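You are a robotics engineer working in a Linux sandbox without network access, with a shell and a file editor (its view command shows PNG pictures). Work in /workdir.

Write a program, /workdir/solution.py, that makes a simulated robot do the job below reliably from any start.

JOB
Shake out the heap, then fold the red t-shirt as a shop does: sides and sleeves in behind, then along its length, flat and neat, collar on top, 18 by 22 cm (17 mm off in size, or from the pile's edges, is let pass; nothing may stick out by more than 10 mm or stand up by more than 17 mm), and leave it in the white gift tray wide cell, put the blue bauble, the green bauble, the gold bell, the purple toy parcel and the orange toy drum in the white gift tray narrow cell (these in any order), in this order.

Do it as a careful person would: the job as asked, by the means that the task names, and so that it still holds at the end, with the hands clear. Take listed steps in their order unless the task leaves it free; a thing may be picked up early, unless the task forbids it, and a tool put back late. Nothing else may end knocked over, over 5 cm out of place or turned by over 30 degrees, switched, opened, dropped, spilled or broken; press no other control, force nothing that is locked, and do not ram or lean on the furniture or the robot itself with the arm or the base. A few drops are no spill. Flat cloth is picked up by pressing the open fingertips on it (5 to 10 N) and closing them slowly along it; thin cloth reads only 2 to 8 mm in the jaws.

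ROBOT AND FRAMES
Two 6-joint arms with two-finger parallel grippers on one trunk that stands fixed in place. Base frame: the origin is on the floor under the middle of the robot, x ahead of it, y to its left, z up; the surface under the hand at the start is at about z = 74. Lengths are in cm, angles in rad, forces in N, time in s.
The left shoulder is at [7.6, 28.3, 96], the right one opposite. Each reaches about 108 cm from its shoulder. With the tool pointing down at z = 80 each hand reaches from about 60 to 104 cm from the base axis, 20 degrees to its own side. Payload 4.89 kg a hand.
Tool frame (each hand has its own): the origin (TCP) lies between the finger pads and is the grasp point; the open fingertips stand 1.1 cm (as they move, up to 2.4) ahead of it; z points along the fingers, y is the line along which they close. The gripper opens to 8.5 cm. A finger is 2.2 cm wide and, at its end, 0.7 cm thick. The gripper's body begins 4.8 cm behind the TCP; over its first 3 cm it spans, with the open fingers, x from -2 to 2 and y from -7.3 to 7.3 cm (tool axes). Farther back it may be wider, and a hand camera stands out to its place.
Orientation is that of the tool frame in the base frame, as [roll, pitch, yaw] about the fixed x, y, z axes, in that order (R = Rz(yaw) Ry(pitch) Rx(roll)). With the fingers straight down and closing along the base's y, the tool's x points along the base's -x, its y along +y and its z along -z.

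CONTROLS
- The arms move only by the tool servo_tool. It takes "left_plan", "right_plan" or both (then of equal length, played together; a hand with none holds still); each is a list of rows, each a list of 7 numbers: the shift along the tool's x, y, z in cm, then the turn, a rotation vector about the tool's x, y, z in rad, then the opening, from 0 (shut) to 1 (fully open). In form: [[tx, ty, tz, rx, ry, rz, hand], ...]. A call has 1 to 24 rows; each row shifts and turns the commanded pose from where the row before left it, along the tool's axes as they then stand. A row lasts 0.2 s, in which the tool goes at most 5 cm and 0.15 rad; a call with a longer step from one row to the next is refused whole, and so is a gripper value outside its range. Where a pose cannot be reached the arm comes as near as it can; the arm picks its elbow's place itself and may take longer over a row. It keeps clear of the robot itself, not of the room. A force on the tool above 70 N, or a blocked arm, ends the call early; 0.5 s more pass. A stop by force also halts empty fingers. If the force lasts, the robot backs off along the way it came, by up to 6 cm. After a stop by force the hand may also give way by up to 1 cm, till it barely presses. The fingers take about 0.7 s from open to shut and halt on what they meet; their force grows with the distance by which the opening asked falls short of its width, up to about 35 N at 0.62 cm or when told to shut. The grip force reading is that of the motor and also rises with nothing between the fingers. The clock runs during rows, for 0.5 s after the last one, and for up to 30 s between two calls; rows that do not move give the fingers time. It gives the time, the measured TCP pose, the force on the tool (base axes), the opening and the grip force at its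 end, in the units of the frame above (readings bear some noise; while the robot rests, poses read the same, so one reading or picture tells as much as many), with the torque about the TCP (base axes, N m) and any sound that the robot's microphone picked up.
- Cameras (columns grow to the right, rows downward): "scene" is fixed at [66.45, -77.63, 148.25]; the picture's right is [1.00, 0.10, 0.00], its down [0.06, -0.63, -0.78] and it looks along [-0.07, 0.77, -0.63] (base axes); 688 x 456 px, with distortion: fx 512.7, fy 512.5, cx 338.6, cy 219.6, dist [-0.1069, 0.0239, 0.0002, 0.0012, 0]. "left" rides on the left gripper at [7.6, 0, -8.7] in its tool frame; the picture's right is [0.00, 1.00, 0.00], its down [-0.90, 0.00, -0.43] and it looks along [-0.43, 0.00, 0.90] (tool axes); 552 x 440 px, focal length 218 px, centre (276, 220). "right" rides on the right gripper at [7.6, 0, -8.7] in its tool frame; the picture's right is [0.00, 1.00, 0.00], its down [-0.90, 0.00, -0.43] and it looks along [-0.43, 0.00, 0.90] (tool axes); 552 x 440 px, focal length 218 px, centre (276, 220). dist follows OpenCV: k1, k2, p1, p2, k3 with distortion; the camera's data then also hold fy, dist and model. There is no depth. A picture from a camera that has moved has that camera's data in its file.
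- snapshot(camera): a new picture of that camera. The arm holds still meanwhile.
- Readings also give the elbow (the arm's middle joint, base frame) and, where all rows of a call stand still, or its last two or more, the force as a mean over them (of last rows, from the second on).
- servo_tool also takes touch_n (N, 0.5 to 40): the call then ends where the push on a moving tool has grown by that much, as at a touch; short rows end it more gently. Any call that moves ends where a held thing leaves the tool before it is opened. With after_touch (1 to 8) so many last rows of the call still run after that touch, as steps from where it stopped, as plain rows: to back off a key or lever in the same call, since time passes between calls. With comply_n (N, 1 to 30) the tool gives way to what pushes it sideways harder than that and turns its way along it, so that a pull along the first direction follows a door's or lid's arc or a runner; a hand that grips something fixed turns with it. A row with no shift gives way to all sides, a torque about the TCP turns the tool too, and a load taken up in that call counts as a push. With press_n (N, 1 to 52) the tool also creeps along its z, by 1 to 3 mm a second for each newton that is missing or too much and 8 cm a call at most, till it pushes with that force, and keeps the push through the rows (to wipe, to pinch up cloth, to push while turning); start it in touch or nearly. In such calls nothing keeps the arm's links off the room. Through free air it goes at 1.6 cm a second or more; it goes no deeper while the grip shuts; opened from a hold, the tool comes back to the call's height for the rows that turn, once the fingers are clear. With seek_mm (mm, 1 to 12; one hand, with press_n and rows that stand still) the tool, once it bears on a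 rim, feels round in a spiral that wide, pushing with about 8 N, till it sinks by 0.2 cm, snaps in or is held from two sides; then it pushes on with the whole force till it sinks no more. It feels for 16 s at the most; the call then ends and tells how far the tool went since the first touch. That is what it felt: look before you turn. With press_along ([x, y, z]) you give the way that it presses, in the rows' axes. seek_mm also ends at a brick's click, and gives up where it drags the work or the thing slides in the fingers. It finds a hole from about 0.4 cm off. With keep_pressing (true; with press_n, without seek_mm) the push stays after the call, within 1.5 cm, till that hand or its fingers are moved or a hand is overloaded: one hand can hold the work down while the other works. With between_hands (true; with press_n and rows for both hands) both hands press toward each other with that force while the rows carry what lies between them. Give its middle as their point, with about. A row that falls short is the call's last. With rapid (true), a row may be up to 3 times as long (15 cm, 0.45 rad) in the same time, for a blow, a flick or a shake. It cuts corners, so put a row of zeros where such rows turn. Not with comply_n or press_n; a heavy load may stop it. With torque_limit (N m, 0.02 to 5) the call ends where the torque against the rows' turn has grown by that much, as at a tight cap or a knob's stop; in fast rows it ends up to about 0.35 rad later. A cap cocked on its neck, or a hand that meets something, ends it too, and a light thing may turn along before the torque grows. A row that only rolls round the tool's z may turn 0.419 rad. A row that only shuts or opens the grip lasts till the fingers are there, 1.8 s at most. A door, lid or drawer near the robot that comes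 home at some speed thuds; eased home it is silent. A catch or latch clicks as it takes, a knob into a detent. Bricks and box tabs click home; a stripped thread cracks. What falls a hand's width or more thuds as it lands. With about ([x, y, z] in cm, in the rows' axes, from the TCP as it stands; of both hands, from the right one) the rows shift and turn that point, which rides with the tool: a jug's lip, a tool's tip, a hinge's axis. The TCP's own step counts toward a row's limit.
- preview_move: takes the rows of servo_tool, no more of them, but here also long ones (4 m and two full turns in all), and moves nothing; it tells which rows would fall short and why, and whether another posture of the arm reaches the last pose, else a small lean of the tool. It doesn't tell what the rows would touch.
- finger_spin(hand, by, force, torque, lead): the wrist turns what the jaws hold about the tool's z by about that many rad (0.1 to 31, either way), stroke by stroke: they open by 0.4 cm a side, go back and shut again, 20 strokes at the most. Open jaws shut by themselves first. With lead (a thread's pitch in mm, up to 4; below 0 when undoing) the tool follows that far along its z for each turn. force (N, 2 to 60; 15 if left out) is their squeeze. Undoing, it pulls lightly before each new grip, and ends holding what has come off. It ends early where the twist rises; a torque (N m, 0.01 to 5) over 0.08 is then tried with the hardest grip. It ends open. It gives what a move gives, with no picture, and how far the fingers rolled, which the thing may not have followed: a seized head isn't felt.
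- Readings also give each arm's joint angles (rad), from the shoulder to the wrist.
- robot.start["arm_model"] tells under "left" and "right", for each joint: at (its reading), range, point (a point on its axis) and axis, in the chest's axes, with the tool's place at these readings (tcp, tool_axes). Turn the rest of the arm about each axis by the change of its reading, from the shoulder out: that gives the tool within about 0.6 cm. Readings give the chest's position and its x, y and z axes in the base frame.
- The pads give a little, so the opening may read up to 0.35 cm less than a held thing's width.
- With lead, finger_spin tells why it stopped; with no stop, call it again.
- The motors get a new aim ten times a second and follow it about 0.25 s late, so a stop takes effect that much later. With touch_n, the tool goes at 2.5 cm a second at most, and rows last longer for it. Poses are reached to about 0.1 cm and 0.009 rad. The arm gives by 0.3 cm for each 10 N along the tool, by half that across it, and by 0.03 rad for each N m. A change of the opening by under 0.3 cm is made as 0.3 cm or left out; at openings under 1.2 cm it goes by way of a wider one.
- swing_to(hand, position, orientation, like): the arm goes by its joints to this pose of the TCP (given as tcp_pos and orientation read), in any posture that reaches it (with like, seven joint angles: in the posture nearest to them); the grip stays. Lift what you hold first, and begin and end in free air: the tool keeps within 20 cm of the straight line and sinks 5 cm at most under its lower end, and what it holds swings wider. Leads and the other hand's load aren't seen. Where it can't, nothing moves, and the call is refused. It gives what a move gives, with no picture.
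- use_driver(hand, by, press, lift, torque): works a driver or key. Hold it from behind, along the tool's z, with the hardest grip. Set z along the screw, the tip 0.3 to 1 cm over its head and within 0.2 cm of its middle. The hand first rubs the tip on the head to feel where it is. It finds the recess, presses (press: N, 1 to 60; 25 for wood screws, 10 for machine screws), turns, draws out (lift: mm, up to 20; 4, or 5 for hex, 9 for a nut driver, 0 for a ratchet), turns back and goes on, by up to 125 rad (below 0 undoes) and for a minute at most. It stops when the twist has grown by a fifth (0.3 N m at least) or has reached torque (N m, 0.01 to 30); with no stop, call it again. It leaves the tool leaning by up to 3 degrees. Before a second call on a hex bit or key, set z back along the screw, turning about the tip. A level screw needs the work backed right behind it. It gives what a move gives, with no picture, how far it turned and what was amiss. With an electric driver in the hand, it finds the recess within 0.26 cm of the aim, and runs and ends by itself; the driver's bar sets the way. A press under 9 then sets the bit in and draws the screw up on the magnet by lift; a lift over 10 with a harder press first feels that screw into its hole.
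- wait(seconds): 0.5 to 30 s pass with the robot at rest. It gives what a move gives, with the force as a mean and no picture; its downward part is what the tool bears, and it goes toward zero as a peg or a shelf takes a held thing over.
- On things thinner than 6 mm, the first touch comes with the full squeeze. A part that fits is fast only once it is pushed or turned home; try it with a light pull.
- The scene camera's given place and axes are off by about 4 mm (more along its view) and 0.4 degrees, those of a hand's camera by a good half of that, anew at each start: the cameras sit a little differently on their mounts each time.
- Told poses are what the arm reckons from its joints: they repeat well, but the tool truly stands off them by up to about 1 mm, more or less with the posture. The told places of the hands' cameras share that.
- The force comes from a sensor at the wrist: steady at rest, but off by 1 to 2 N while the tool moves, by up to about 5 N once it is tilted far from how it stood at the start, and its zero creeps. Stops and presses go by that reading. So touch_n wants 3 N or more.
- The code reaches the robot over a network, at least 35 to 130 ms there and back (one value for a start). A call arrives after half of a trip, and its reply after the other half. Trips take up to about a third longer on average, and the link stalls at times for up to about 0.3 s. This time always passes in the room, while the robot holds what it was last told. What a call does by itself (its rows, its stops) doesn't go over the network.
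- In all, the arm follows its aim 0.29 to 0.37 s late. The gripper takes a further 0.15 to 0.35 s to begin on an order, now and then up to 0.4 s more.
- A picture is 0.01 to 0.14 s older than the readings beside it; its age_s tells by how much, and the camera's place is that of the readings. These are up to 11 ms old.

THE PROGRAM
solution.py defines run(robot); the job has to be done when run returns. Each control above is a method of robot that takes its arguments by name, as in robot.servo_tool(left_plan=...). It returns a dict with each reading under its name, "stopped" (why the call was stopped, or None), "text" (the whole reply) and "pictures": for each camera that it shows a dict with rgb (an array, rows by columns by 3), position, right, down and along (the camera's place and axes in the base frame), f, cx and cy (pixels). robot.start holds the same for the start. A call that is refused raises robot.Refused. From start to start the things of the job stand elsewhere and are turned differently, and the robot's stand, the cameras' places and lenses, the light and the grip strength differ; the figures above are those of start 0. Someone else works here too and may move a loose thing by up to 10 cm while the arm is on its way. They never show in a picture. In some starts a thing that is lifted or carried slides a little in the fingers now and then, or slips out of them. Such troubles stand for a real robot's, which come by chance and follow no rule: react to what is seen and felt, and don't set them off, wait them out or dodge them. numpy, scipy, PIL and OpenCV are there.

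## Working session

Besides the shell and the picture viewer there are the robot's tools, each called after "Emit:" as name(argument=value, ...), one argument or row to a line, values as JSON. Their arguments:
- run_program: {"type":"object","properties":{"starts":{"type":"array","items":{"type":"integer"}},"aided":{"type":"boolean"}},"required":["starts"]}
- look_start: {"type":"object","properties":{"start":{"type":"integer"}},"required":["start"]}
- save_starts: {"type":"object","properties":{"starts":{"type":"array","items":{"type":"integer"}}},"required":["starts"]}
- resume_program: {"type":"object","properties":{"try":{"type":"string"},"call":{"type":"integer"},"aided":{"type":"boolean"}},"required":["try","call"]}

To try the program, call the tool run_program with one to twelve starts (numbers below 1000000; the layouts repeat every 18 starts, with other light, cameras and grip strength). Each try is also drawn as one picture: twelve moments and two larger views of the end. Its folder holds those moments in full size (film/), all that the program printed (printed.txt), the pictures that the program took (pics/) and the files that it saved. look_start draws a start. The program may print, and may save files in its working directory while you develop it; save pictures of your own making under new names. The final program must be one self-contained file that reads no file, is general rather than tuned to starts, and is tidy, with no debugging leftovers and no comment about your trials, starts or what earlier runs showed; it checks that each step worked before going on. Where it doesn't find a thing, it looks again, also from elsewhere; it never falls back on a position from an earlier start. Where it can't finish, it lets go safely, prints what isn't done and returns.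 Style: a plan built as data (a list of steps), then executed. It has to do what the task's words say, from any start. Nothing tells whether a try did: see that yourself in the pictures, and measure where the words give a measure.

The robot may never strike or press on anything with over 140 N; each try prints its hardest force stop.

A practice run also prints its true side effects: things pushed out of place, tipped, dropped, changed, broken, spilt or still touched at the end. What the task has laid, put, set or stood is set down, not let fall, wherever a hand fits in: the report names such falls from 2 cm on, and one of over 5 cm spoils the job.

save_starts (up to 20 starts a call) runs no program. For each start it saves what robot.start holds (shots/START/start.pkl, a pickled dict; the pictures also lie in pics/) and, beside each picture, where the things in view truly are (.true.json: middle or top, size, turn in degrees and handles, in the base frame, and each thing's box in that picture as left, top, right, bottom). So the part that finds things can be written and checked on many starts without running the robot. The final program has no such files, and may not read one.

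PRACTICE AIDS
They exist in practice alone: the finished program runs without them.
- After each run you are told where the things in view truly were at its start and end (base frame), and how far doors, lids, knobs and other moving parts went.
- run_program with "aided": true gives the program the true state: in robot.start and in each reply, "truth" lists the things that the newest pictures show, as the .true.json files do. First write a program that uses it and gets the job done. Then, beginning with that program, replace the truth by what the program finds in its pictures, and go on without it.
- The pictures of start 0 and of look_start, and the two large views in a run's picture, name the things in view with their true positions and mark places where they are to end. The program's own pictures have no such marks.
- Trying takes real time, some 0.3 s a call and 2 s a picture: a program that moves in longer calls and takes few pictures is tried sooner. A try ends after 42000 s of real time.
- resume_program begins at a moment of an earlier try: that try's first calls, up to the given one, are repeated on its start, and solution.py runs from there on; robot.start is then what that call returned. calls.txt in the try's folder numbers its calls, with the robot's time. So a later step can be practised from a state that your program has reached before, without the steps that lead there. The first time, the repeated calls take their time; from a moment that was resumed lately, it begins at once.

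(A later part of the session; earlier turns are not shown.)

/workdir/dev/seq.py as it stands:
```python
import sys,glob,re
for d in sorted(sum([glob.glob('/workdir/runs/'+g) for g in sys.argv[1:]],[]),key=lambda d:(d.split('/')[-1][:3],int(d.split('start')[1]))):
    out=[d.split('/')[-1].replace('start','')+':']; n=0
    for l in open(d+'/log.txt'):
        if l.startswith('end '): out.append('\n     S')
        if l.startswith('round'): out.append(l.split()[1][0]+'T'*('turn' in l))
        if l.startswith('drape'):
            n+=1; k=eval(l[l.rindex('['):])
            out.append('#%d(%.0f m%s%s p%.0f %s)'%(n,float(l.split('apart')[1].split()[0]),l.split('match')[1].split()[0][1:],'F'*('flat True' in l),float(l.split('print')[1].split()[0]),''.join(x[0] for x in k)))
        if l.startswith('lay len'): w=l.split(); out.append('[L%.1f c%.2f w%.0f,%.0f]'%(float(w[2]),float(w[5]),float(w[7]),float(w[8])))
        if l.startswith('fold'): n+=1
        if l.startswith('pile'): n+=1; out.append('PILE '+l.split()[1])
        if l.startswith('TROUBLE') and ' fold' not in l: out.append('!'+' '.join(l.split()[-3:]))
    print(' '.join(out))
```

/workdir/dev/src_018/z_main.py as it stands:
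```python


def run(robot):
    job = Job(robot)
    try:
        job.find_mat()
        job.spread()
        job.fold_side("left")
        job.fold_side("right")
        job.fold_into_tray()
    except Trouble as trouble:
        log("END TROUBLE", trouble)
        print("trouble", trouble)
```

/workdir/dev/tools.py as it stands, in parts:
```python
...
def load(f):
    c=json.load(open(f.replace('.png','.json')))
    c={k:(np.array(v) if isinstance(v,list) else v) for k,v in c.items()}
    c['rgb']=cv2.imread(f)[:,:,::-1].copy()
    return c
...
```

```bash
cd /workdir && cat src/d_trinkets.py src/z_main.py src/dbg.py src/p_full.py src/x_cycles.py dev/build.sh dev/xb.sh dev/sub.py
```

```text
# ------------------------------------------------------------------ the trinkets

# Places of the hand, from the tray's middle: over the narrow cell first, then along the card, then farther off.
LOOKOUTS = [(4, -10), (-6, 5), (-6, 17), (-18, -8), (-18, 10), (-6, -26), (12, 6), (18, -24)]
LIFT = 4.5                  # clears the tray's rim and the trinkets that are packed already


class Packer:
    """The steps that concern the trinkets; the right hand does them all."""

    def __init__(self, work):
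        self.work = work
        self.spots = {}             # where the trinkets lay at the last look round
        self.origin = None          # the TCP at which the one in the hand was picked up
        self.picks = Counter()      # how often each has been reached for

    @staticmethod
    def over(spot, height, axes):
        """The TCP that has the fingertips at `height` and the middle of the pads over `spot`."""
        return np.array([*(spot - 0.9 * axes[:2, 2]), tcp_over(spot, height, axes)[2]])

    def pitch_for(self, stations):
        """The least pitch with which the hand gets to all stations (spot, height, yaw)."""
        for pitch in (0, 0.15, 0.3, 0.45, -0.25):
            poses = [(spot, height, fingers_down(yaw, pitch)) for spot, height, yaw in stations]
            if self.work.reaches({"right": [(self.over(*pose), pose[2]) for pose in poses]}):
                return pitch
        raise Trouble("it is out of reach")

    def view(self, spot, height):
        axes = fingers_down(np.pi / 2, self.pitch_for([(spot, height, np.pi / 2)]))
        self.work.go({"right": (self.over(spot, height, axes), axes)})
        return self.work.picture("right")

    def look_round(self, wanted):
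        """Finds the tray and the trinkets afresh, looking from further places until all `wanted` are seen."""
        work, self.spots = self.work, {}
        work.go({"left": work.parked()})
        for shift in ((-2, -12), (-2, -2), (8, -16), (-10, -20)):
            with suppress(Trouble):
                work.tray = Tray(self.view(work.tray.centre + shift, 32), work.tray.centre)
                break
        else:
            raise Trouble("the gift tray is not in view")
        for shift in LOOKOUTS:
            with suppress(Trouble):
                picture = self.view(work.tray.centre + shift, 16)
                for name in set(TRINKETS) - set(self.spots):
                    with suppress(Trouble):
                        self.spots[name] = Sighting(picture, name, work.tray.centre + shift, (28, 19)).spot
            log("look t=%.0f" % work.reading["clock"], shift, "tray", work.tray.pose, work.tray.score, {n.split()[0]: np.round(s, 1).tolist() for n, s in sorted(self.spots.items())})  #D
            if set(wanted) <= set(self.spots):
                return
        raise Trouble("not in view: " + ", ".join(set(wanted) - set(self.spots)))

    def packed(self, name):
        return name in self.spots and self.work.tray.holds(0, self.spots[name], 0.3)

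    def sight(self, name):
        """From two close views: the trinket's spot, the height of what it stands on, and its turn."""
        aside = Sighting(self.view(self.spots[name] + (12, 2.6), 10.5), name, self.spots[name], (9, 9))
        above = Sighting(self.view(aside.spot + (0, -1), 10.5), name, aside.spot, (9, 9))
        spot, ground = above.crossed(aside)
        if self.work.tray.holds(1, spot, 0.0) and ground > 1.6:     # on the shirt
            return spot, ground, above.yaw
        return above.spot, Tray.FLOOR, above.yaw

    def clearance(self, name, places):
        """How far places are from the other trinkets and the tray's walls."""
        tray = self.work.tray
        gaps = [np.linalg.norm(places[:, None] - tray.placed(tray.LINES, tray.pose), axis=-1).min(1)]
        gaps += [np.linalg.norm(places - spot, axis=1) - 1.8 for other, spot in self.spots.items() if other != name]
        return np.min(gaps, 0)

    def closing_line(self, name, spot, yaw):
        """The bearing along which to close: with room for the fingers, and square to the parcel's faces."""
        along = bearing(self.work.tray.along)
        if "parcel" in name:
            angles = along + (yaw - along + np.pi / 4) % (np.pi / 2) - np.pi / 4 + np.array([0, -np.pi / 2])
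        else:
            angles = along + np.arange(-2.0, 1.1, 0.2)
        reach = TRINKETS[name].width / 2 + 1.5
        room = [self.clearance(name, spot + reach * np.array([heading(a), -heading(a)])).min() for a in angles]
        liked = along - 0.9 * (self.picks[name] % 3)
        return angles[np.argmax(np.minimum(room, 1.2) - 0.4 * abs(angles - liked))]

    def free_slot(self, name):
        """The trinket's own place in the narrow cell, or the roomiest one if that is taken."""
        tray, slots = self.work.tray, np.linspace(-10.1, 10.1, 102)
        places = tray.narrow + slots[:, None] * tray.along
        gaps = [np.linalg.norm(places - spot, axis=1) for other, spot in self.spots.items() if other != name]
        return places[np.argmax(np.min([*gaps, np.full(len(slots), 4.6)], 0) - 0.1 * abs(slots - TRINKETS[name].slot))]

    def lower(self, by):
        """Lowers the hand until it or what it holds touches something; tells whether it did."""
        return self.work.move({"right": [(self.work.tcp("right") - (0, 0, by),)]}, step=0.4, touch_n=3.5)

    def gripping(self):
        work = self.work
        return work.reading["right_grip_force"] > 3 or work.opening("right") > work.asked["right"] + 0.12

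    def close_on(self, trinket):
        """Closes the fingers in small steps, no harder than need be; tells whether they hold the trinket alone."""
        work = self.work
        for less in np.arange(trinket.squeeze % 0.32, 1.2, 0.32):
            work.set_jaws({"right": trinket.width - less})
            work.say("gripped")  #D
            if work.opening("right") > trinket.width + 0.15:
                return False
            if less > trinket.squeeze - 0.1 and self.gripping():
                return True
        raise Trouble("the fingers did not close on it")

    def pick(self, name, spot, ground, axes):
        """Sets the open fingers round the trinket and grips it, keeping them off the shirt."""
        work, trinket = self.work, TRINKETS[name]
        spare = 0.7 if work.tray.holds(1, spot, 0.0) else 0.15
        self.picks[name] += 1
        work.move({"right": [(self.over(spot, ground + 7, axes), axes, trinket.width + 1.7), (self.over(spot, ground + 4.6, axes),)]})
        if self.lower(4.6 - spare):
            work.say("touched")  #D
            if work.height("right") > ground + spare + 1.1:
                work.move({"right": [(self.over(spot, ground + 7, axes),)]})
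                raise Trouble("the fingers met something beside it")
            work.move({"right": [(work.tcp("right") + (0, 0, spare + 0.2),)]})
        for _ in range(3):
            self.origin = work.tcp("right")
            if self.close_on(trinket):
                return
            work.set_jaws({"right": trinket.width + 1.7})
            work.move({"right": [(work.tcp("right") + (0, 0, 0.5),)]})
        raise Trouble("something else lies between the fingers")

    def route(self, spot, slot):
        """The way from `spot` to `slot`; from before the tray it leads round the shirt, not over it."""
        tray = self.work.tray
        ahead = (spot - tray.centre) @ tray.along
        lane = min(ahead + 2.5, -tray.HALF - 3)
        return [spot + (lane - ahead) * tray.along, tray.narrow + lane * tray.along, slot] if ahead < -tray.HALF else [spot, slot]

    def carry(self, route, tcp, axes):
        """Lifts the trinket no higher than need be and takes it along `route` to over `tcp`."""
        work = self.work
        z, lean = max(self.origin[2] + 2.0, tcp[2] + LIFT), tcp[:2] - route[-1]
        work.move({"right": [((*work.tcp("right")[:2], z),), ((*(route[0] + lean), z),),
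                             *(((*(spot + lean), z), axes) for spot in route[1:])]}, step=3.0)
        work.say("carried")  #D

    def set_down(self, tcp):
        """Lowers the trinket till it touches; returns by how much the hand stayed above `tcp`."""
        self.lower(self.work.tcp("right")[2] - tcp[2] + 0.6)
        self.work.say("set")  #D
        return self.work.tcp("right")[2] - tcp[2]

    def open_and_rise(self):
        work, self.origin = self.work, None
        work.set_jaws({"right": work.opening("right") + 0.9})
        work.move({"right": [(work.tcp("right") + (0, 0, 3),)]}, step=1.5)
        work.move({"right": [((*work.tcp("right")[:2], TABLE + 13),)]})

    def pack(self, name):
        """Sets one trinket down in the narrow cell and sees that it is there."""
        work = self.work
        if name not in self.spots:
            self.look_round([name])
        if not self.packed(name):
            spot, ground, turned = self.sight(name)
            slot = self.free_slot(name)
            yaws = np.array([self.closing_line(name, spot, turned), bearing(work.tray.along)]) + np.pi / 2
            route = self.route(spot, slot)
            pitch = self.pitch_for([(spot, 8, yaws[0]), (spot, 0, yaws[0]), *((place, 5, yaws[1]) for place in route[1:]),
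                                    (slot, 0, yaws[1])])
            log("pick", name, spot, ground, "yaw %.0f" % np.degrees(turned), "closing", yaws[0], "pitch", pitch, "slot", slot)  #D
            self.pick(name, spot, ground, fingers_down(yaws[0], pitch))
            axes = fingers_down(yaws[1], pitch)
            goal = self.over(slot, work.height("right") - ground + Tray.FLOOR, axes)
            self.carry(route, goal, axes)
            if not self.gripping():
                raise Trouble("it slipped out of the fingers")
            if self.set_down(goal) > 1.6:
                raise Trouble("it met something above the cell's floor")
            self.open_and_rise()
            self.look_round([name])
        if not self.packed(name):
            raise Trouble("it does not lie in the narrow cell")

    def check_all(self):
        self.look_round(TRINKETS)
        astray = [name for name in TRINKETS if not self.packed(name)]
        if astray:
            raise Trouble("not in the narrow cell: " + ", ".join(astray))

    def let_go(self):
        """Takes a trinket that is still held back to where it was picked up."""
        self.spots = {}
        if self.origin is not None:
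            if self.gripping():
                with suppress(Trouble):
                    self.carry([self.origin[:2]], self.origin, self.work.axes("right"))
                    self.set_down(self.origin)
            self.open_and_rise()


# ------------------------------------------------------------------ the plan

# After a failure the plan goes on from the step named in `back_to`; that may happen `retries` times.
# When only two retries are left, an untidy result is kept rather than undone.
Step = namedtuple("Step", "name action arguments back_to retries")


def make_plan(work, folder, packer):
    shake_out, first_trinket = "shake out the heap", "pack the " + next(iter(TRINKETS))
    return [
        Step("find the mat", work.find_mat, (), "find the mat", 1),
        Step(shake_out, folder.shake_out, (), shake_out, 8),
        Step("spread the shirt", folder.spread, (), shake_out, 8),
        Step("fold the left side in", folder.fold_side, ("left",), shake_out, 8),
        Step("fold the right side in", folder.fold_side, ("right",), shake_out, 8),
        Step("fold it into the wide cell", folder.fold_into_tray, (), shake_out, 8),
        *(Step("pack the " + name, packer.pack, (name,), "pack the " + name, 6) for name in TRINKETS),
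        Step("check the narrow cell", packer.check_all, (), first_trinket, 8),
    ]


def run(robot):
    work = Workplace(robot)
    folder, packer = Folder(work), Packer(work)
    plan = make_plan(work, folder, packer)
    plan = DEVPLAN(plan, work, folder, packer)  #D
    names, retried, index = [step.name for step in plan], Counter(), 0
    while index < len(plan):
        step = plan[index]
        try:
            step.action(*step.arguments)
            index += 1
        except Trouble as trouble:
            print(f"Could not {step.name}: {trouble}.")
            log("TROUBLE t=%.0f" % work.reading["clock"], step.name, trouble)  #D
            for worker in (packer, folder):
                with suppress(Trouble):
                    worker.let_go()
            if work.reading["clock"] > DEV_CLOCK[step.back_to.startswith("pack")]: retried[step.back_to] = 99  #D
            if isinstance(trouble, Untidy) and DEV_PASS: index += 1; continue  #D
            if isinstance(trouble, Untidy) and retried[step.back_to] >= step.retries - 2:
                index += 1
            elif retried[step.back_to] < step.retries:
                retried[step.back_to] += 1
                index = names.index(step.back_to)
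            else:
                break
    with suppress(Trouble):
        work.move({h: [work.raised(h), within_reach(h, work.spot(h), 25, work.axes(h))] for h in HANDS})
    print("Not done: " + ", ".join(names[index:]) + "." if index < len(plan) else "The plan has run to its end.")
    log("END t=%.0f" % work.reading["clock"], names[index:])  #D

_N = [0]
def DEBUG(d):
    c = d.shirt.chart
    im = c.rgb[..., ::-1].astype(np.uint8).copy()
    cv2.drawContours(im, cv2.findContours(d.shirt.mask.astype(np.uint8), 0, 1)[0], -1, (255, 255, 0))
    if isinstance(d, Pile):
        v = cv2.applyColorMap(np.clip(d.heights / 5.2 * 255, 0, 255).astype(np.uint8), cv2.COLORMAP_TURBO)
        v[~d.shirt.mask] //= 4
        _N[0] += 1
        cv2.imwrite("pile_%02d.png" % _N[0], np.vstack([im[25:-35, 25:-25], v[25:-35, 25:-25]]))
        return
    if isinstance(d, Drape):
        P = np.array([d.place(a + (b - a) * t) for a, b in zip(OUTLINE, np.roll(OUTLINE, 1, 0)) for t in np.linspace(0, 1, 10)])
        for q in (P - c.corner) / c.cell:
            cv2.circle(im, (int(q[1]), int(q[0])), 1, (0, 255, 255), -1)
        cv2.putText(im, "%.2f" % d.match, (5, 60), 0, 0.8, (0, 255, 255), 2)
    _N[0] += 1
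    cv2.imwrite("dbg_%02d.png" % _N[0], im[30:-30, 40:-40])
DEV_CLOCK, DEV_PASS = (330, 800), True
def DEVPLAN(plan, work, folder, packer):
    return plan
DEV_CLOCK, DEV_PASS = (900, 1200), True
PRINTS = {0: [66.45, -77.63, 148.25], 1: [2.86, -110.99, 156.15], 2: [76.55, 59.65, 170.06], 3: [89.07, -55.92, 166.11], 4: [20.03, -75.02, 150.97], 5: [55.11, -82.34, 142.94], 6: [24.76, -79.05, 150.33], 7: [-4.88, -95.22, 168.35], 8: [81.52, 57.56, 174.39], 9: [13.43, 50.12, 171.25], 10: [31.3, -68.12, 152.17], 11: [4.78, -81.32, 149.97], 12: [91.65, -69.34, 151.74], 13: [95.89, 64.79, 149.96], 14: [6.87, 47.88, 166.15], 15: [33.39, -92.15, 149.72], 16: [27.61, -115.3, 166.12], 17: [25.2, 74.5, 139.44]}
X = {}
X.update(VARIANT)
PB = [np.roll([1, 1, -1, 1, 1, 1, -1, -1, -1, 1, -1], i) for i in range(11)] + [-np.ones(11, int)]
def settings(k, cycle):
    i = X["starts"].index(k)
    row = (PB[i], -PB[i], np.roll(PB[(5 * i + 3) % 12], 4))[cycle]
    pick = lambda column, low, high: high if row[column] > 0 else low
    values = dict(STRIP_WIDTHS=np.array([pick(0, 16.6, 17.2), pick(1, 16.4, 17.2)]), LAND_STEP=pick(2, 2.0, 4.5), FOLD_GAIN=pick(3, -0.4, 0.4),
                  SECOND_DRAG=pick(4, 0.0, 1.5), ROLL=pick(5, 0.0, 0.35), INSET=(3.2, 4.3, 5.3)[[1, 0, 2, 2, 1, 0, 1, 0, 2, 0, 2, 1, 1, 2, 0, 1, 2, 0, 2, 1, 0, 0, 2, 1, 1, 0, 2, 1, 0, 2, 0, 1, 2, 2, 0, 1][3 * i + cycle]])
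    globals().update(values)
    log("X", k, cycle, {n: np.round(v, 2).tolist() for n, v in values.items()})
def DEVPLAN(plan, work, folder, packer):
    here = np.array(work.robot.start["pictures"]["scene"]["position"])
    k = min(PRINTS, key=lambda k: np.linalg.norm(here - PRINTS[k]))
    steps = plan[:1]
    for cycle in range(3):
        steps += [Step("set%d" % cycle, settings, (k, cycle), "", 0)]
        steps += [s._replace(name=s.name + str(cycle), back_to=s.back_to + str(cycle)) for s in plan[1:6]]
    return steps
# usage: build.sh [devplan file in src, default p_full.py]
cd /workdir/src; cat a_arms.py b_see.py c_cloth.py d_trinkets.py z_main.py dbg.py ${1:-p_full.py} > ../solution.py; python3 -c "import ast;ast.parse(open('/workdir/solution.py').read())"
# usage: xb.sh "python dict of variant" [x file]
cd /workdir/src; (cat a_arms.py b_see.py c_cloth.py d_trinkets.py z_main.py dbg.py; sed "s/^X.update(VARIANT)/VARIANT = $1; X.update(VARIANT)/" ${2:-x_last.py}) > ../solution.py; python3 -c "import ast;ast.parse(open('/workdir/solution.py').read())"
A,B,C,D,Z=['/workdir/src/'+n for n in ('a_arms.py','b_see.py','c_cloth.py','d_trinkets.py','z_main.py')]
def sub(path, old, new):
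    s=open(path).read()
    assert s.count(old)==1, (path, old, s.count(old))
    open(path,'w').write(s.replace(old,new))
def between(path, start, end, new):
    s=open(path).read()
    assert s.count(start)==1,(start,s.count(start))
    a=s.index(start); b=s.index(end,a) if end else len(s)
    open(path,'w').write(s[:a]+new+s[b:])
```

```bash
cd /workdir && python3 dev/seq.py '042_*'; python3 dev/seq.py '041_*'; python3 dev/tab2.py '042_*'
```

```text
042_0: 
     S #1(49 m.96 p0 hs) h #2(30 m.96F p67 hs) [L42.5 c0.12 w32,32] PILE t=192 !shirt in view 
     S #6(49 m.72 p0 h) !corners lies free 
     S #7(46 m.63 p0 ) !corners lies free 
     S #8(45 m.83 p0 ) !corners lies free 
     S #9(48 m.96 p62 s) s #10(45 m.95 p65 hs) h #11(30 m.94F p68 hs) [L42.7 c0.12 w31,32] PILE t=632 
     S #15(45 m.67 p5 ) !corners lies free 
     S #16(49 m.91 p0 ) !corners lies free 
     S #17(49 m.96 p8 s) s #18(45 m.97 p69 hs) h #19(30 m.94F p69 hs) [L42.7 c0.12 w32,32] PILE t=976
042_3: 
     S #1(49 m.95 p0 hs) h #2(30 m.95F p66 hs) [L41.9 c0.17 w32,32] PILE t=198 
     S #6(47 m.93 p49 h) h #7(30 m.87F p59 hs) h #8(30 m.86 p54 hs) h #9(29 m.89 p58 hs) h #10(30 m.89 p61 s) s #11(39 m.9 p57 hs) h #12(30 m.92F p63 hs) [L42.2 c0.22 w31,31] PILE t=573 
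     S #16(47 m.89 p0 hs) s #17(45 m.95 p3 hs) h #18(30 m.93F p0 hs) sT #19(38 m.91 p36 hs) h #20(30 m.93F p65 hs) [L42.0 c0.08 w31,31] PILE t=886
042_4: 
     S #1(42 m.79 p5 hs) !corners lies free 
     S #2(49 m.95 p9 s) s #3(45 m.97 p68 hs) h !what it held 
     S #4(44 m.91 p60 ) !corners lies free 
     S #5(49 m.94 p0 s) s #6(45 m.96 p0 hs) sT #7(45 m.95 p7 hs) h #8(30 m.93F p67 hs) [L42.2 c0.20 w32,32] PILE t=462 
     S !what it held 
     S #12(49 m.9 p0 hs) sT !what it held 
     S #13(44 m.87 p9 s) s #14(45 m.94 p59 hs) h #15(30 m.92F p67 hs) [L41.6 c0.22 w32,31] h #16(30 m.94F p67 hs) [L40.6 c0.13 w32,32] h #17(30 m.93 p66 hs) h #18(30 m.94 p66 hs) h #19(30 m.94 p68 s) s #20(41 m.94 p62 hs) !not lie flat
042_6: 
     S #1(49 m.95 p0 s) s #2(45 m.97 p0 hs) sT #3(45 m.95 p2 hs) h #4(30 m.95F p68 hs) [L42.8 c0.16 w32,32] PILE t=268 
     S #8(47 m.92 p49 ) !corners lies free 
     S #9(49 m.7 p9 hs) !corners lies free 
     S #10(38 m.88 p0 hs) sT !out of reach 
     S #11(46 m.95 p5 hs) h #12(30 m.94F p69 hs) [L43.2 c0.14 w32,32] PILE t=658 
     S #16(44 m.89 p47 s) s #17(41 m.85 p14 s) s #18(41 m.89 p0 ) !corners lies free 
     S #19(49 m.96 p6 s) s #20(45 m.94 p58 hs) h #21(30 m.94F p68 hs) [L42.8 c0.10 w32,32] PILE t=1032
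042_7: 
     S #1(47 m.94 p0 s) s #2(45 m.95 p0 hs) sT #3(45 m.95 p5 hs) h #4(30 m.94F p71 hs) [L42.9 c0.10 w32,32] PILE t=252 
     S #8(29 m.67 p75 ) !corners lies free 
     S #9(33 m.78 p32 h) !corners lies free 
     S #10(46 m.95 p67 s) s #11(39 m.95 p66 hs) h #12(30 m.93F p69 hs) [L43.2 c0.15 w32,32] PILE t=610 
     S #16(40 m.92 p0 ) !corners lies free 
     S #17(49 m.94 p7 s) s #18(45 m.92 p59 hs) h #19(30 m.94F p72 hs) [L42.0 c0.09 w32,32] PILE t=914
042_10: 
     S #1(49 m.95 p0 s) s #2(45 m.96 p0 hs) sT #3(44 m.92 p3 hs) h #4(30 m.94F p66 hs) [L42.9 c0.14 w32,32] PILE t=261 
     S #8(25 m.6 p44 ) !corners lies free 
     S #9(32 m.66 p44 s) !corners lies free 
     S #10(49 m.94 p0 s) s #11(45 m.97 p0 hs) sT #12(45 m.94 p4 hs) h #13(30 m.95F p67 hs) [L42.2 c0.19 w32,32] PILE t=626 
     S #17(47 m.95 p63 s) s #18(34 m.91 p54 hs) h #19(30 m.93F p64 hs) [L42.5 c0.28 w32,32] PILE t=867
042_12: 
     S #1(47 m.94 p0 s) s #2(45 m.97 p0 hs) sT #3(45 m.95 p25 hs) h #4(30 m.93F p67 hs) [L43.0 c0.17 w32,31] PILE t=260 
     S #8(48 m.9 p34 h) h #9(28 m.86F p61 hs) h #10(30 m.9F p60 hs) [L42.2 c0.53 w31,30] h #11(30 m.85F p41 hs) h #12(30 m.92F p63 hs) [L41.4 c0.56 w32,25] h #13(30 m.89 p66 s) !corners lies free 
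     S #14(43 m.94 p0 hs) sT #15(45 m.94 p19 hs) h #16(30 m.94F p67 hs) [L41.8 c0.21 w32,32] PILE t=715 !shirt in view 
     S #20(49 m.95 p66 s) s #21(45 m.97 p66 hs) h #22(30 m.92F p67 hs) [L42.5 c0.15 w32,32] PILE t=986
042_13: 
     S #1(44 m.93 p0 s) s #2(45 m.97 p0 hs) sT #3(45 m.96 p29 hs) h #4(30 m.92F p69 hs) [L43.0 c0.21 w32,32] PILE t=266 
     S #8(49 m.89 p3 ) !corners lies free 
     S #9(49 m.96 p0 s) s #10(45 m.97 p0 hs) sT #11(45 m.96 p29 hs) h #12(30 m.96F p69 hs) [L42.8 c0.17 w32,32] PILE t=598 
     S #16(42 m.86 p53 hs) h #17(30 m.81 p43 hs) !corners lies free 
     S #18(42 m.87 p0 s) s #19(42 m.79 p0 ) !corners lies free 
     S #20(47 m.92 p1 s) s #21(43 m.87 p55 hs) h #22(29 m.93F p68 hs) [L41.1 c0.16 w32,32] PILE t=1036
042_14: 
     S #1(49 m.95 p2 hs) h #2(30 m.95F p67 hs) [L42.8 c0.12 w32,32] PILE t=193 
     S #6(48 m.89 p20 ) !corners lies free 
     S #7(49 m.96 p0 s) s #8(45 m.97 p0 hs) sT #9(45 m.93 p8 hs) h #10(30 m.94F p67 hs) [L42.5 c0.09 w32,32] PILE t=534 
     S #14(46 m.92 p42 h) h #15(28 m.91F p61 hs) [L42.7 c0.31 w31,31] h #16(30 m.92F p64 hs) [L41.8 c0.29 w31,32] PILE t=779
042_15: 
     S #1(44 m.81 p0 s) !corners lies free 
     S #2(49 m.96 p8 s) s #3(45 m.96 p67 hs) h #4(30 m.94F p67 hs) [L40.8 c0.13 w32,31] PILE t=294 
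     S #8(49 m.94 p6 s) s #9(45 m.95 p67 hs) h #10(30 m.91F p65 hs) [L41.1 c0.32 w31,30] h #11(30 m.94 p65 hs) h !closed without cloth 
     S #12(45 m.89 p20 h) h #13(27 m.83F p56 hs) !corners lies free 
     S #14(41 m.84 p30 ) !corners lies free 
     S #15(49 m.95 p6 s) s #16(44 m.94 p66 hs) h #17(28 m.89 p63 s) !corners lies free 
     S #18(44 m.93 p19 h) h #19(28 m.9F p0 hs) h #20(29 m.91F p0 hs) sT #21(37 m.95 p30 hs) h #22(30 m.92F p62 hs) [L41.0 c0.35 w31,30] h #23(30 m.91F p64 hs) [L40.9 c0.09 w31,31] h #24(30 m.91 p62 hs) h #25(30 m.9 p61 s) !not lie flat
042_16: 
     S #1(46 m.92 p0 s) s #2(45 m.96 p0 hs) sT #3(45 m.94 p3 hs) h #4(30 m.94F p67 hs) [L43.0 c0.13 w33,32] PILE t=251 
     S #8(48 m.89 p11 ) !corners lies free 
     S #9(49 m.94 p0 s) s #10(45 m.97 p0 hs) sT #11(44 m.93 p8 hs) h #12(30 m.93F p66 hs) [L42.1 c0.47 w31,31] h #13(30 m.94F p66 hs) [L41.5 c0.25 w32,32] PILE t=613 
     S #17(42 m.94 p48 hs) h !closed without cloth 
     S #18(49 m.94 p3 s) s #19(45 m.92 p62 hs) h #20(30 m.93F p65 hs) [L42.3 c0.13 w32,31] PILE t=925
042_17: 
     S #1(49 m.94 p0 s) s #2(45 m.97 p0 hs) sT #3(45 m.94 p0 hs) h #4(30 m.95F p66 hs) [L42.0 c0.20 w32,32] PILE t=270 
     S #8(43 m.93 p54 h) h !(out of reach) !shirt in view 
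     S #9(49 m.94 p0 s) s #10(45 m.89 p0 hs) sT #11(45 m.95 p0 hs) h #12(30 m.93F p66 hs) [L42.0 c0.20 w32,31] PILE t=626 
     S #16(24 m.66 p0 hs) !corners lies free 
     S #17(42 m.84 p8 ) !corners lies free 
     S #18(44 m.85 p0 s) s !what it held 
     S #19(41 m.93 p0 hs) h #20(30 m.95F p0 hs) sT #21(43 m.96 p0 hs) h #22(30 m.93F p67 hs) [L42.3 c0.06 w32,32] PILE t=1118
041_0: 
     S #1(48 m.95 p0 hs) h #2(30 m.94F p66 hs) [L42.8 c0.12 w32,32] PILE t=195
041_1: 
     S #1(41 m.93 p0 s) s #2(45 m.97 p0 hs) sT #3(45 m.93 p11 hs) h #4(30 m.96F p64 hs) [L42.9 c0.15 w32,32] PILE t=257
041_2: 
     S #1(49 m.95 p0 hs) h #2(30 m.95F p66 hs) [L42.7 c0.18 w32,32] PILE t=189
041_3: 
     S #1(49 m.92 p0 s) s #2(45 m.96 p0 hs) sT #3(45 m.95 p0 hs) h #4(30 m.94F p65 hs) [L43.0 c0.11 w32,32] PILE t=266
041_5: 
     S #1(42 m.95 p0 s) s #2(45 m.97 p0 hs) sT #3(45 m.95 p4 hs) h #4(30 m.95F p69 hs) [L42.4 c0.20 w32,32] PILE t=261
041_7: 
     S #1(47 m.94 p0 s) s #2(45 m.96 p0 hs) sT #3(45 m.94 p6 hs) h #4(30 m.94F p71 hs) [L42.1 c0.10 w32,32] PILE t=270
041_8: 
     S #1(49 m.96 p4 hs) h #2(30 m.95F p70 hs) [L42.2 c0.12 w32,33] PILE t=196
041_9: 
     S #1(46 m.93 p0 s) s #2(45 m.97 p0 hs) sT #3(45 m.93 p6 hs) h #4(30 m.95F p69 hs) [L41.8 c0.14 w32,32] PILE t=261
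041_11: 
     S #1(45 m.92 p0 s) s #2(45 m.96 p0 hs) sT #3(45 m.95 p1 hs) h #4(30 m.93F p69 hs) [L43.5 c0.10 w32,32] PILE t=280
041_12: 
     S #1(45 m.95 p0 s) s #2(45 m.97 p0 hs) sT #3(45 m.96 p13 hs) h #4(30 m.94F p66 hs) [L43.5 c0.16 w32,32] PILE t=254
041_14: 
     S #1(49 m.95 p0 hs) h #2(30 m.96F p67 hs) [L42.1 c0.53 w32,32] h #3(30 m.95F p67 hs) [L41.8 c0.11 w32,32] PILE t=244 !drum in view
041_16: 
     S #1(45 m.93 p0 s) s #2(45 m.96 p0 hs) sT #3(45 m.95 p3 hs) h #4(30 m.94F p67 hs) [L43.0 c0.16 w32,33] PILE t=249
042_0   [17.2,17.2] 2.0 0.4 1.5 0.35 4.3     | 15.9 16.7 18.1 n 9.0 7.7 t3.2 | L22.2 W16.6 U16.0 15.8 16.1 16.2 h4.2(4.4) b1.1 j 0.2 0.4 1.5 -1
042_0   [16.6,16.4] 4.5 -0.4 0.0 0.0 3.2     | 16.5 16.7 16.7 n 8.3 8.6 t3.3 | L21.9 W19.1 U17.9 18.7 17.6 15.6 h4.3(4.4) b1.5 j 0.6 0.6 0.3 +1
042_0   [17.2,17.2] 2.0 -0.4 0.0 0.35 5.3    | 16.8 17.1 17.3 n 8.5 8.0 t2.6 | L21.6 W17.1 U16.0 16.0 15.5 16.1 h4.1(4.3) b1.2 j 0.9 0.2 0.7 +1
042_3   [16.6,17.2] 4.5 -0.4 1.5 0.35 5.3    | 16.6 16.8 18.2 n 7.7 9.0 t2.3 | L21.7 W16.6 U16.4 15.9 16.4 16.1 h3.8(3.9) b0.9 j 0.1 0.1 0.6 -1
042_3   [17.2,16.4] 2.0 0.4 0.0 0.0 4.3      | 17.2 17.2 17.2 n 8.0 9.6 t2.9 | L21.9 W18.5 U18.1 18.1 18.4 17.1 h4.0(4.2) b1.2 j 0.2 0.2 0.4 -1
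042_3   [16.6,17.2] 4.5 -0.4 1.5 0.35 3.2    | 15.3 15.8 17.6 n 8.2 8.7 t3.2 | L21.9 W15.7 U15.1 15.3 15.0 15.0 h4.8(4.9) b1.5 j 0.3 0.3 1.0 -1
042_4   [17.2,16.4] 4.5 0.4 0.0 0.35 4.3     | 17.2 16.3 16.7 n 8.4 9.4 t3.5 | L21.3 W18.7 U17.3 18.6 16.9 16.8 h4.5(4.7) b1.9 j 0.6 0.8 0.6 -1
042_6   [16.6,17.2] 2.0 0.4 1.5 0.0 3.2      | 17.2 16.5 17.3 n 8.9 7.4 t3.0 | L21.7 W20.6 U19.0 20.4 18.8 16.5 h4.1(4.0) b1.2 j 0.9 0.7 0.9 -1
042_6   [17.2,16.4] 4.5 -0.4 0.0 0.35 5.3    | 16.1 15.7 16.6 n 8.7 7.7 t2.7 | L21.7 W16.1 U15.7 16.1 15.6 15.3 h4.0(4.0) b1.1 j 0.3 0.1 0.7 -1
042_6   [17.2,16.4] 4.5 0.4 1.5 0.0 4.3      | 16.4 16.3 16.8 n 8.6 7.8 t3.7 | L21.6 W18.1 U17.6 17.1 17.8 15.8 h4.0(4.0) b0.8 j 0.2 0.3 1.7 +1
042_7   [16.6,16.4] 4.5 -0.4 1.5 0.35 4.3    | 17.1 16.7 16.9 n 8.6 7.5 t3.1 | L21.7 W18.0 U17.6 17.2 17.8 17.3 h5.1(5.1) b2.2 j 0.2 0.2 1.1 -1
042_7   [17.2,17.2] 2.0 0.4 0.0 0.0 5.3      | 16.9 16.2 17.0 n 8.8 7.9 t2.8 | L21.8 W19.4 U18.2 19.1 18.0 16.3 h3.6(3.7) b0.8 j 0.8 0.4 0.7 +1
042_7   [16.6,16.4] 2.0 -0.4 0.0 0.0 3.2     | 16.4 16.3 16.3 n 8.6 7.8 t2.7 | L21.8 W19.9 U18.5 19.7 18.3 15.9 h3.6(3.7) b0.9 j 0.6 0.8 1.1 +1
042_10  [16.6,16.4] 2.0 0.4 0.0 0.35 4.3     | 17.0 16.1 16.2 n 8.4 8.3 t2.4 | L21.1 W16.3 U15.8 15.2 15.7 15.7 h5.0(5.2) b1.9 j 0.2 0.3 0.5 -1
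042_10  [17.2,17.2] 4.5 -0.4 1.5 0.0 5.3     | 17.1 17.1 18.7 n 8.3 8.5 t3.2 | L21.5 W18.6 U17.9 18.5 17.9 16.0 h3.6(3.7) b1.1 j 0.3 0.4 0.9 -1
042_10  [17.2,17.2] 4.5 -0.4 0.0 0.0 3.2     | 17.4 17.0 17.1 n 8.4 9.0 t2.6 | L22.4 W20.0 U18.5 18.6 18.9 16.5 h3.2(3.2) b0.9 j 0.9 0.6 0.8 +1
042_12  [17.2,16.4] 2.0 -0.4 1.5 0.0 5.3     | 16.9 16.0 16.1 n 8.1 8.0 t4.6 | L22.8 W17.2 U15.6 14.8 15.8 15.5 h5.6(5.7) b2.4 j 0.9 0.7 0.9 -1
042_12  [16.6,17.2] 4.5 0.4 0.0 0.35 4.3     | 16.2 16.3 16.9 n 8.3 8.4 t2.5 | L22.3 W16.9 U16.0 14.4 16.1 15.6 h4.0(4.3) b1.2 j 0.4 0.5 0.9 +1
042_12  [17.2,16.4] 4.5 0.4 0.0 0.35 3.2     | 16.4 16.3 15.6 n 8.6 8.0 t3.0 | L21.6 W16.6 U15.9 16.2 15.7 15.6 h4.2(4.2) b1.4 j 0.6 0.1 0.4 +1
042_13  [17.2,17.2] 2.0 -0.4 0.0 0.35 3.2    | 17.6 16.9 17.1 n 8.3 9.0 t2.8 | L22.2 W17.0 U16.6 16.6 16.8 16.1 h4.7(4.6) b1.5 j 0.2 0.2 1.2 -1
042_13  [16.6,16.4] 4.5 0.4 1.5 0.0 5.3      | 16.5 16.3 17.1 n 8.1 8.6 t2.9 | L21.9 W20.4 U18.3 20.2 18.2 16.1 h3.8(3.8) b1.5 j 1.0 1.1 0.9 -1
042_13  [17.2,16.4] 2.0 -0.4 1.5 0.0 4.3     | 18.1 17.4 16.1 n 9.2 7.8 t3.7 | L22.0 W18.5 U17.7 15.2 18.1 16.6 h4.4(4.5) b1.8 j 0.6 0.2 0.3 +1
042_14  [17.2,17.2] 4.5 -0.4 0.0 0.0 4.3     | 18.1 16.9 16.5 n 8.2 9.1 t2.6 | L21.6 W19.5 U17.9 19.2 17.7 15.8 h3.5(3.5) b1.1 j 1.0 0.6 0.8 -1
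042_14  [16.6,16.4] 2.0 0.4 1.5 0.35 3.2     | 16.1 15.6 16.1 n 8.5 7.8 t2.6 | L20.7 W16.7 U16.2 16.3 16.2 15.2 h4.5(4.5) b1.2 j 0.3 0.2 0.8 -1
042_14  [17.2,17.2] 2.0 0.4 1.5 0.35 5.3     | 18.2 17.9 18.1 n 8.9 8.4 t3.1 | L21.5 W19.0 U18.4 18.0 18.7 17.8 h3.5(3.7) b0.6 j 0.3 0.3 1.4 -1
042_15  [16.6,17.2] 4.5 0.4 0.0 0.0 4.3      | 16.1 15.9 16.7 n 8.0 8.3 t3.3 | L21.9 W20.7 U18.1 19.2 18.3 15.8 h3.8(3.9) b1.1 j 1.5 1.1 0.5 +1
042_16  [17.2,16.4] 4.5 0.4 1.5 0.0 3.2      | 16.7 16.1 16.5 n 8.4 8.5 t3.1 | L22.1 W20.0 U17.8 19.8 17.3 15.5 h3.8(3.9) b1.1 j 1.0 1.2 0.7 -1
042_16  [16.6,17.2] 2.0 -0.4 0.0 0.35 4.3    | 16.1 16.0 16.8 n 8.4 8.2 t3.0 | L20.2 W16.5 U15.6 15.3 15.7 15.7 h4.8(4.9) b0.9 j 0.4 0.5 0.8 -1
042_16  [16.6,17.2] 4.5 0.4 0.0 0.0 5.3      | 16.3 16.7 17.4 n 8.7 8.1 t3.0 | L22.1 W19.9 U18.1 18.7 18.0 15.7 h3.8(4.0) b1.4 j 1.0 0.8 0.8 +1
042_17  [16.6,16.4] 2.0 -0.4 0.0 0.0 5.3     | 15.6 15.5 16.1 n 7.6 8.7 t2.7 | L21.7 W18.2 U16.9 18.0 16.7 14.1 h4.1(4.2) b1.4 j 0.6 0.7 1.1 -1
042_17  [17.2,17.2] 4.5 0.4 1.5 0.35 3.2     | 16.3 16.5 17.5 n 8.3 8.6 t2.8 | L21.3 W17.7 U16.9 17.5 17.1 15.9 h4.1(4.0) b1.2 j 0.5 0.3 0.8 -1
042_17  [16.6,17.2] 2.0 0.4 1.5 0.0 4.3      | 16.3 16.3 17.8 n 8.1 8.0 t2.6 | L22.2 W20.8 U18.9 20.4 18.7 16.1 h3.1(3.2) b0.9 j 1.1 0.8 0.6 +1
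```

```bash
cd /workdir && ls runs/042_start*/ | head -80; cat dev/mont.py; cat dev/seq.py; cat dev/tab2.py; nproc; free -g
```

```text
runs/042_start0/:
calls.txt
dbg_01.png
dbg_02.png
dbg_03.png
dbg_04.png
dbg_06.png
dbg_07.png
dbg_08.png
dbg_09.png
dbg_10.png
dbg_11.png
dbg_12.png
dbg_13.png
dbg_15.png
dbg_16.png
dbg_17.png
dbg_18.png
dbg_19.png
dbg_20.png
dbg_21.png
film.png
log.txt
pile_05.png
pile_14.png
pile_22.png
printed.txt
solution.py

runs/042_start10/:
calls.txt
dbg_01.png
dbg_02.png
dbg_03.png
dbg_04.png
dbg_05.png
dbg_06.png
dbg_08.png
dbg_09.png
dbg_10.png
dbg_11.png
dbg_12.png
dbg_13.png
dbg_14.png
dbg_15.png
dbg_17.png
dbg_18.png
dbg_19.png
dbg_20.png
dbg_21.png
film.png
log.txt
pile_07.png
pile_16.png
pile_22.png
printed.txt
solution.py

runs/042_start12/:
calls.txt
dbg_01.png
dbg_02.png
dbg_03.png
dbg_04.png
dbg_05.png
dbg_06.png
dbg_08.png
dbg_09.png
dbg_10.png
dbg_11.png
dbg_12.png
dbg_13.png
dbg_14.png
dbg_15.png
dbg_16.png
dbg_17.png
dbg_18.png
dbg_20.png
dbg_21.png
dbg_22.png
import sys,cv2,numpy as np,os
def mont(files,out='pics/m.png',cols=3,scale=1.0):
    ims=[]
    for f in files:
        im=cv2.imread(f) if isinstance(f,str) else f
        if scale!=1: im=cv2.resize(im,None,fx=scale,fy=scale,interpolation=cv2.INTER_AREA if scale<1 else cv2.INTER_CUBIC)
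        if isinstance(f,str): im=cv2.putText(im.copy(),'/'.join(f.split('/')[-3:]).replace('/pics','').replace('.png',''),(4,14),0,0.45,(0,255,255),1)
        ims.append(im)
    H=max(i.shape[0] for i in ims);W=max(i.shape[1] for i in ims)
    cols=min(cols,len(ims)); rows=-(-len(ims)//cols)
    M=np.zeros((rows*H,cols*W,3),np.uint8)
    for k,i in enumerate(ims): M[k//cols*H:k//cols*H+i.shape[0],k%cols*W:k%cols*W+i.shape[1]]=i
    cv2.imwrite(out,M)
if __name__=='__main__':
    mont(sys.argv[3:],cols=int(sys.argv[1]),scale=float(sys.argv[2]))
import sys,glob,re
for d in sorted(sum([glob.glob('/workdir/runs/'+g) for g in sys.argv[1:]],[]),key=lambda d:(d.split('/')[-1][:3],int(d.split('start')[1]))):
    out=[d.split('/')[-1].replace('start','')+':']; n=0
    for l in open(d+'/log.txt'):
        if l.startswith('end '): out.append('\n     S')
        if l.startswith('round'): out.append(l.split()[1][0]+'T'*('turn' in l))
        if l.startswith('drape'):
            n+=1; k=eval(l[l.rindex('['):])
            out.append('#%d(%.0f m%s%s p%.0f %s)'%(n,float(l.split('apart')[1].split()[0]),l.split('match')[1].split()[0][1:],'F'*('flat True' in l),float(l.split('print')[1].split()[0]),''.join(x[0] for x in k)))
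        if l.startswith('lay len'): w=l.split(); out.append('[L%.1f c%.2f w%.0f,%.0f]'%(float(w[2]),float(w[5]),float(w[7]),float(w[8])))
        if l.startswith('fold'): n+=1
        if l.startswith('pile'): n+=1; out.append('PILE '+l.split()[1])
        if l.startswith('TROUBLE') and ' fold' not in l: out.append('!'+' '.join(l.split()[-3:]))
    print(' '.join(out))
import sys,glob,re,numpy as np
R=[]
for d in sorted(sum([glob.glob('/workdir/runs/'+g) for g in sys.argv[1:]],[]),key=lambda d:(d.split('/')[-1][:3],int(d.split('start')[1]))):
    try: L=open(d+'/log.txt').read().split('\n')
    except: continue
    x={};last=None
    for l in L:
        if l.startswith('X '): x=eval(l[l.index('{'):])
        if 'TRUE' in l: last=l
        if l.startswith('fold') and 'left' in l: n1=float(l.split('neck to edge')[1].split()[0])
        if l.startswith('fold') and 'right' in l:
            strip=np.array(l.split('widths')[1].split('neck')[0].split(),float); n2=float(l.split('neck to edge')[1].split()[0]); st=float(last.split('top')[1].split()[0])-74 if last else 0
        if l.startswith('pile'):
            g=lambda k:float(l.split(' '+k+' ')[1].split()[0])
            w=np.array(l.split('widths')[1].split('height')[0].split(),float); j=eval(l.split('juts')[1].split('star')[0]); ax=eval(l.split('axis')[1])
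            R.append(dict(run=d.split('/')[-1].replace('start',''),x=x,strip=strip,n1=n1,n2=n2,st=st,len=g('len'),width=g('width'),usual=g('usual'),w=w,h=g('height'),b=g('bulge'),j=j,ax=ax[0],true=float(last.split('top')[1].split()[0])-74.4 if last else 0))
if __name__=='__main__':
    for r in R:
        print(r['run'].ljust(7),' '.join(str(v).replace(' ','') for v in r['x'].values()).ljust(36),'|',' '.join('%.1f'%v for v in r['strip'][::2]),'n %.1f %.1f t%.1f'%(r['n1'],r['n2'],r['st']),'| L%.1f W%.1f U%.1f'%(r['len'],r['width'],r['usual']),' '.join('%.1f'%v for v in r['w'][::2]),'h%.1f(%.1f) b%.1f'%(r['h'],r['true'],r['b']),'j',' '.join('%.1f'%v for v in r['j'][:3]),'%+d'%round(r['ax']))
2
               total        used        free      shared  buff/cache   available
Mem:               3           0           3           0           0           3
Swap:              0           0           0
```

```bash
cd /workdir && python3 dev/mont.py 8 0.75 runs/042_start0/pile_05.png runs/042_start0/pile_22.png runs/042_start3/pile_05.png runs/042_start4/pile_11.png runs/042_start7/pile_07.png runs/042_start10/pile_07.png runs/042_start13/pile_07.png runs/042_start14/pile_19.png runs/042_start14/pile_13.png runs/042_start17/pile_07.png runs/042_start16/pile_16.png runs/042_start12/pile_19.png runs/042_start10/pile_22.png runs/042_start14/pile_05.png runs/042_start7/pile_15.png runs/042_start10/pile_16.png 2>&1 | tail -3
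```

```text
(no output)
```

View /workdir/pics/m.png

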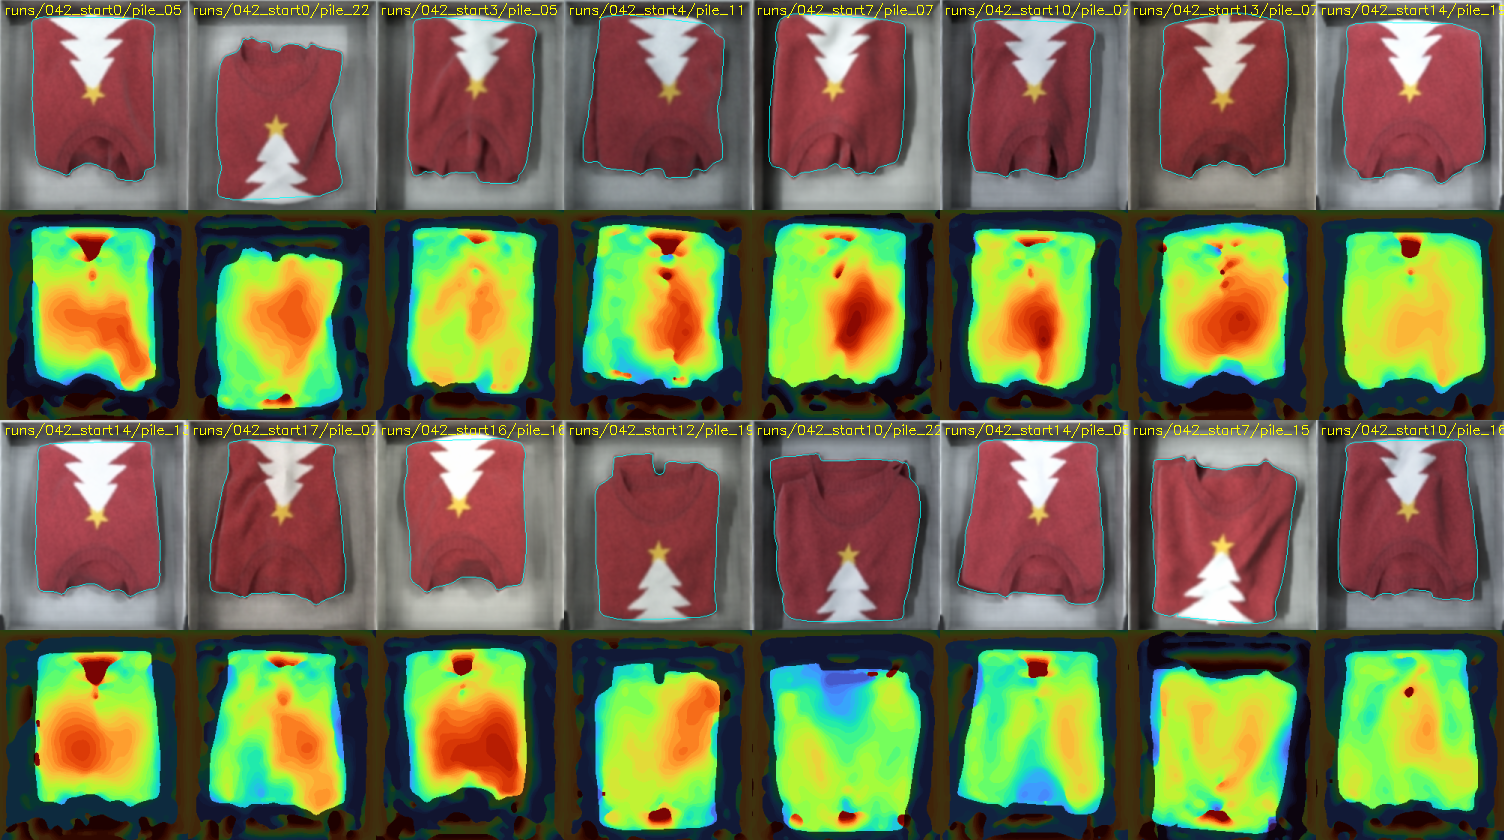

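```bash
cd /workdir && grep -B1 "^pile" runs/042_start14/log.txt | cut -c1-420; grep -B1 "^pile" runs/042_start0/log.txt | cut -c1-420; grep -B3 "^lay len" runs/042_start0/log.txt | cut -c1-420 | head -4; python3 - <<'E'
import json
d=json.load(open('/workdir/shots/0/pics/000_scene.true.json'))
for t in (d if isinstance(d,list) else d.get('things',d)):
    if 'shirt' in str(t)[:60]: print(t)
E
```

```text
     TRUE [[71.2, 24.4, 75.4], [69.5, 13.5, 76.3], [64.7, 22.2, 75.5], [61.2, 15.8, 75.4]] neck [68.8, 19.8, 75.0] top 77.9 open 0.27 corners [[68.7, 8.2, 75.2], [70.7, 27.3, 75.9], [49.9, 27.4, 75.9], [48.9, 11.8, 75.8]] c [59.1, 19.1, 75.6]
pile t=193 len 21.6 width 19.5 usual 17.9 widths 19.2 18.6 17.7 16.6 15.8 height 3.46 bulge 1.05 juts [1.0, 0.6, 0.8, 0.2] star u -0.32 axis [-1.0, 0.06]
--
     TRUE [[67.5, 18.5, 75.0], [65.8, 18.0, 75.0], [62.6, 23.7, 76.1], [62.7, 16.1, 76.4]] neck [68.8, 19.2, 75.2] top 78.9 open 0.24 corners [[49.5, 11.0, 75.0], [69.4, 11.8, 76.5], [68.9, 27.8, 75.5], [49.6, 26.7, 76.1]] c [58.8, 19.0, 76.1]
pile t=534 len 20.7 width 16.7 usual 16.2 widths 16.3 16.6 16.2 15.7 15.2 height 4.46 bulge 1.2 juts [0.3, 0.2, 0.8, 0.1] star u -0.06 axis [-1.0, -0.03]
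--
     TRUE [[71.2, 22.8, 75.4], [70.4, 14.8, 75.7], [61.6, 24.3, 76.3], [60.4, 15.2, 76.1]] neck [68.9, 18.6, 75.7] top 78.1 open 0.26 corners [[49.7, 10.3, 75.4], [70.4, 11.8, 75.1], [67.7, 28.3, 76.7], [50.1, 28.0, 74.9]] c [58.7, 19.1, 76.0]
pile t=779 len 21.5 width 19.0 usual 18.4 widths 18.0 18.6 18.7 18.3 17.8 height 3.52 bulge 0.6 juts [0.3, 0.3, 1.4, 0.1] star u 0.39 axis [-1.0, -0.0]
     TRUE [[65.5, 27.7, 75.3], [60.3, 23.6, 74.7], [56.2, 25.7, 76.6], [53.5, 17.6, 76.7]] neck [63.5, 24.7, 75.4] top 78.8 open 0.24 corners [[44.2, 15.3, 75.7], [63.5, 16.0, 75.1], [64.9, 30.6, 75.1], [44.9, 32.0, 75.3]] c [53.3, 23.5, 76.0]
pile t=192 len 22.2 width 16.6 usual 16.0 widths 15.8 16.0 16.1 15.9 16.2 height 4.2 bulge 1.05 juts [0.2, 0.4, 1.49, 0.2] star u 0.09 axis [-1.0, -0.03]
--
     TRUE [[46.4, 20.1, 75.3], [47.7, 30.5, 76.0], [57.5, 19.1, 76.0], [55.2, 23.1, 78.2]] neck [48.4, 22.1, 76.2] top 78.8 open 0.25 corners [[47.0, 16.8, 75.1], [68.4, 15.8, 75.2], [67.2, 31.2, 76.2], [47.4, 33.5, 75.1]] c [58.3, 23.8, 75.9]
pile t=632 len 21.9 width 19.1 usual 17.9 widths 18.7 18.6 17.65 16.3 15.6 height 4.27 bulge 1.5 juts [0.6, 0.6, 0.3, 0.6] star u -0.68 axis [1.0, -0.05]
--
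     TRUE [[46.6, 21.9, 75.4], [48.4, 23.5, 75.8], [56.6, 19.6, 76.2], [55.1, 28.4, 77.4]] neck [48.5, 23.2, 77.4] top 78.7 open 0.23 corners [[46.2, 18.2, 75.4], [67.3, 15.0, 76.0], [66.5, 31.2, 75.8], [48.5, 31.3, 77.2]] c [58.2, 23.3, 76.1]
pile t=976 len 21.6 width 17.1 usual 16.0 widths 16.0 15.8 15.5 15.75 16.1 height 4.14 bulge 1.2 juts [0.9, 0.2, 0.7, 0.3] star u -0.34 axis [1.0, -0.03]
   laid t=89/1739 l[35.1, -9.2, 77.7] F[0, -1, 0] o=0.24 g=35 r[35.0, -38.8, 77.6] F[2, 1, -1] o=0.29 g=35
     TRUE [[31.4, -8.5, 74.2], [31.8, -39.1, 74.2], [62.2, -40.5, 74.1], [61.7, -8.0, 74.8]] neck [73.0, -24.8, 74.2] top 77.4 open 0.91 corners [[31.6, -39.8, 74.8], [67.5, -43.0, 74.8], [66.5, -5.7, 75.3], [31.4, -8.5, 74.2]] c [53.2, -24.7, 74.5]
drape t=94 apart 29.59 trail 1.0 match 0.96 [3.15, -43.71, 0.6, -0.0, -2.27] flat True print 66.64 ['hem', 'sleeves']
lay len 42.53 collar err 0.12 widths 32.3 32.3 down [-1.0, 0.01] neck off -0.01 star v 10.99
{'name': 'red t-shirt', 'centre': [50.0, -19.2, 77.6], 'corners': [[47.4, -29.7, 74.8], [59.2, -24.9, 77.1], [52.9, -10.1, 74.2], [41.7, -13.5, 75.1]], 'top_z': 86.2, 'own_corners': [[43.8, -19.6, 74.1], [49.0, -19.1, 74.1], [53.7, -28.8, 74.1], [45.5, -12.3, 74.1]], 'lies_open': 0.18, 'neck': [56.6, -20.7, 75.0], 'box': [233, 271, 328, 381]}
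```

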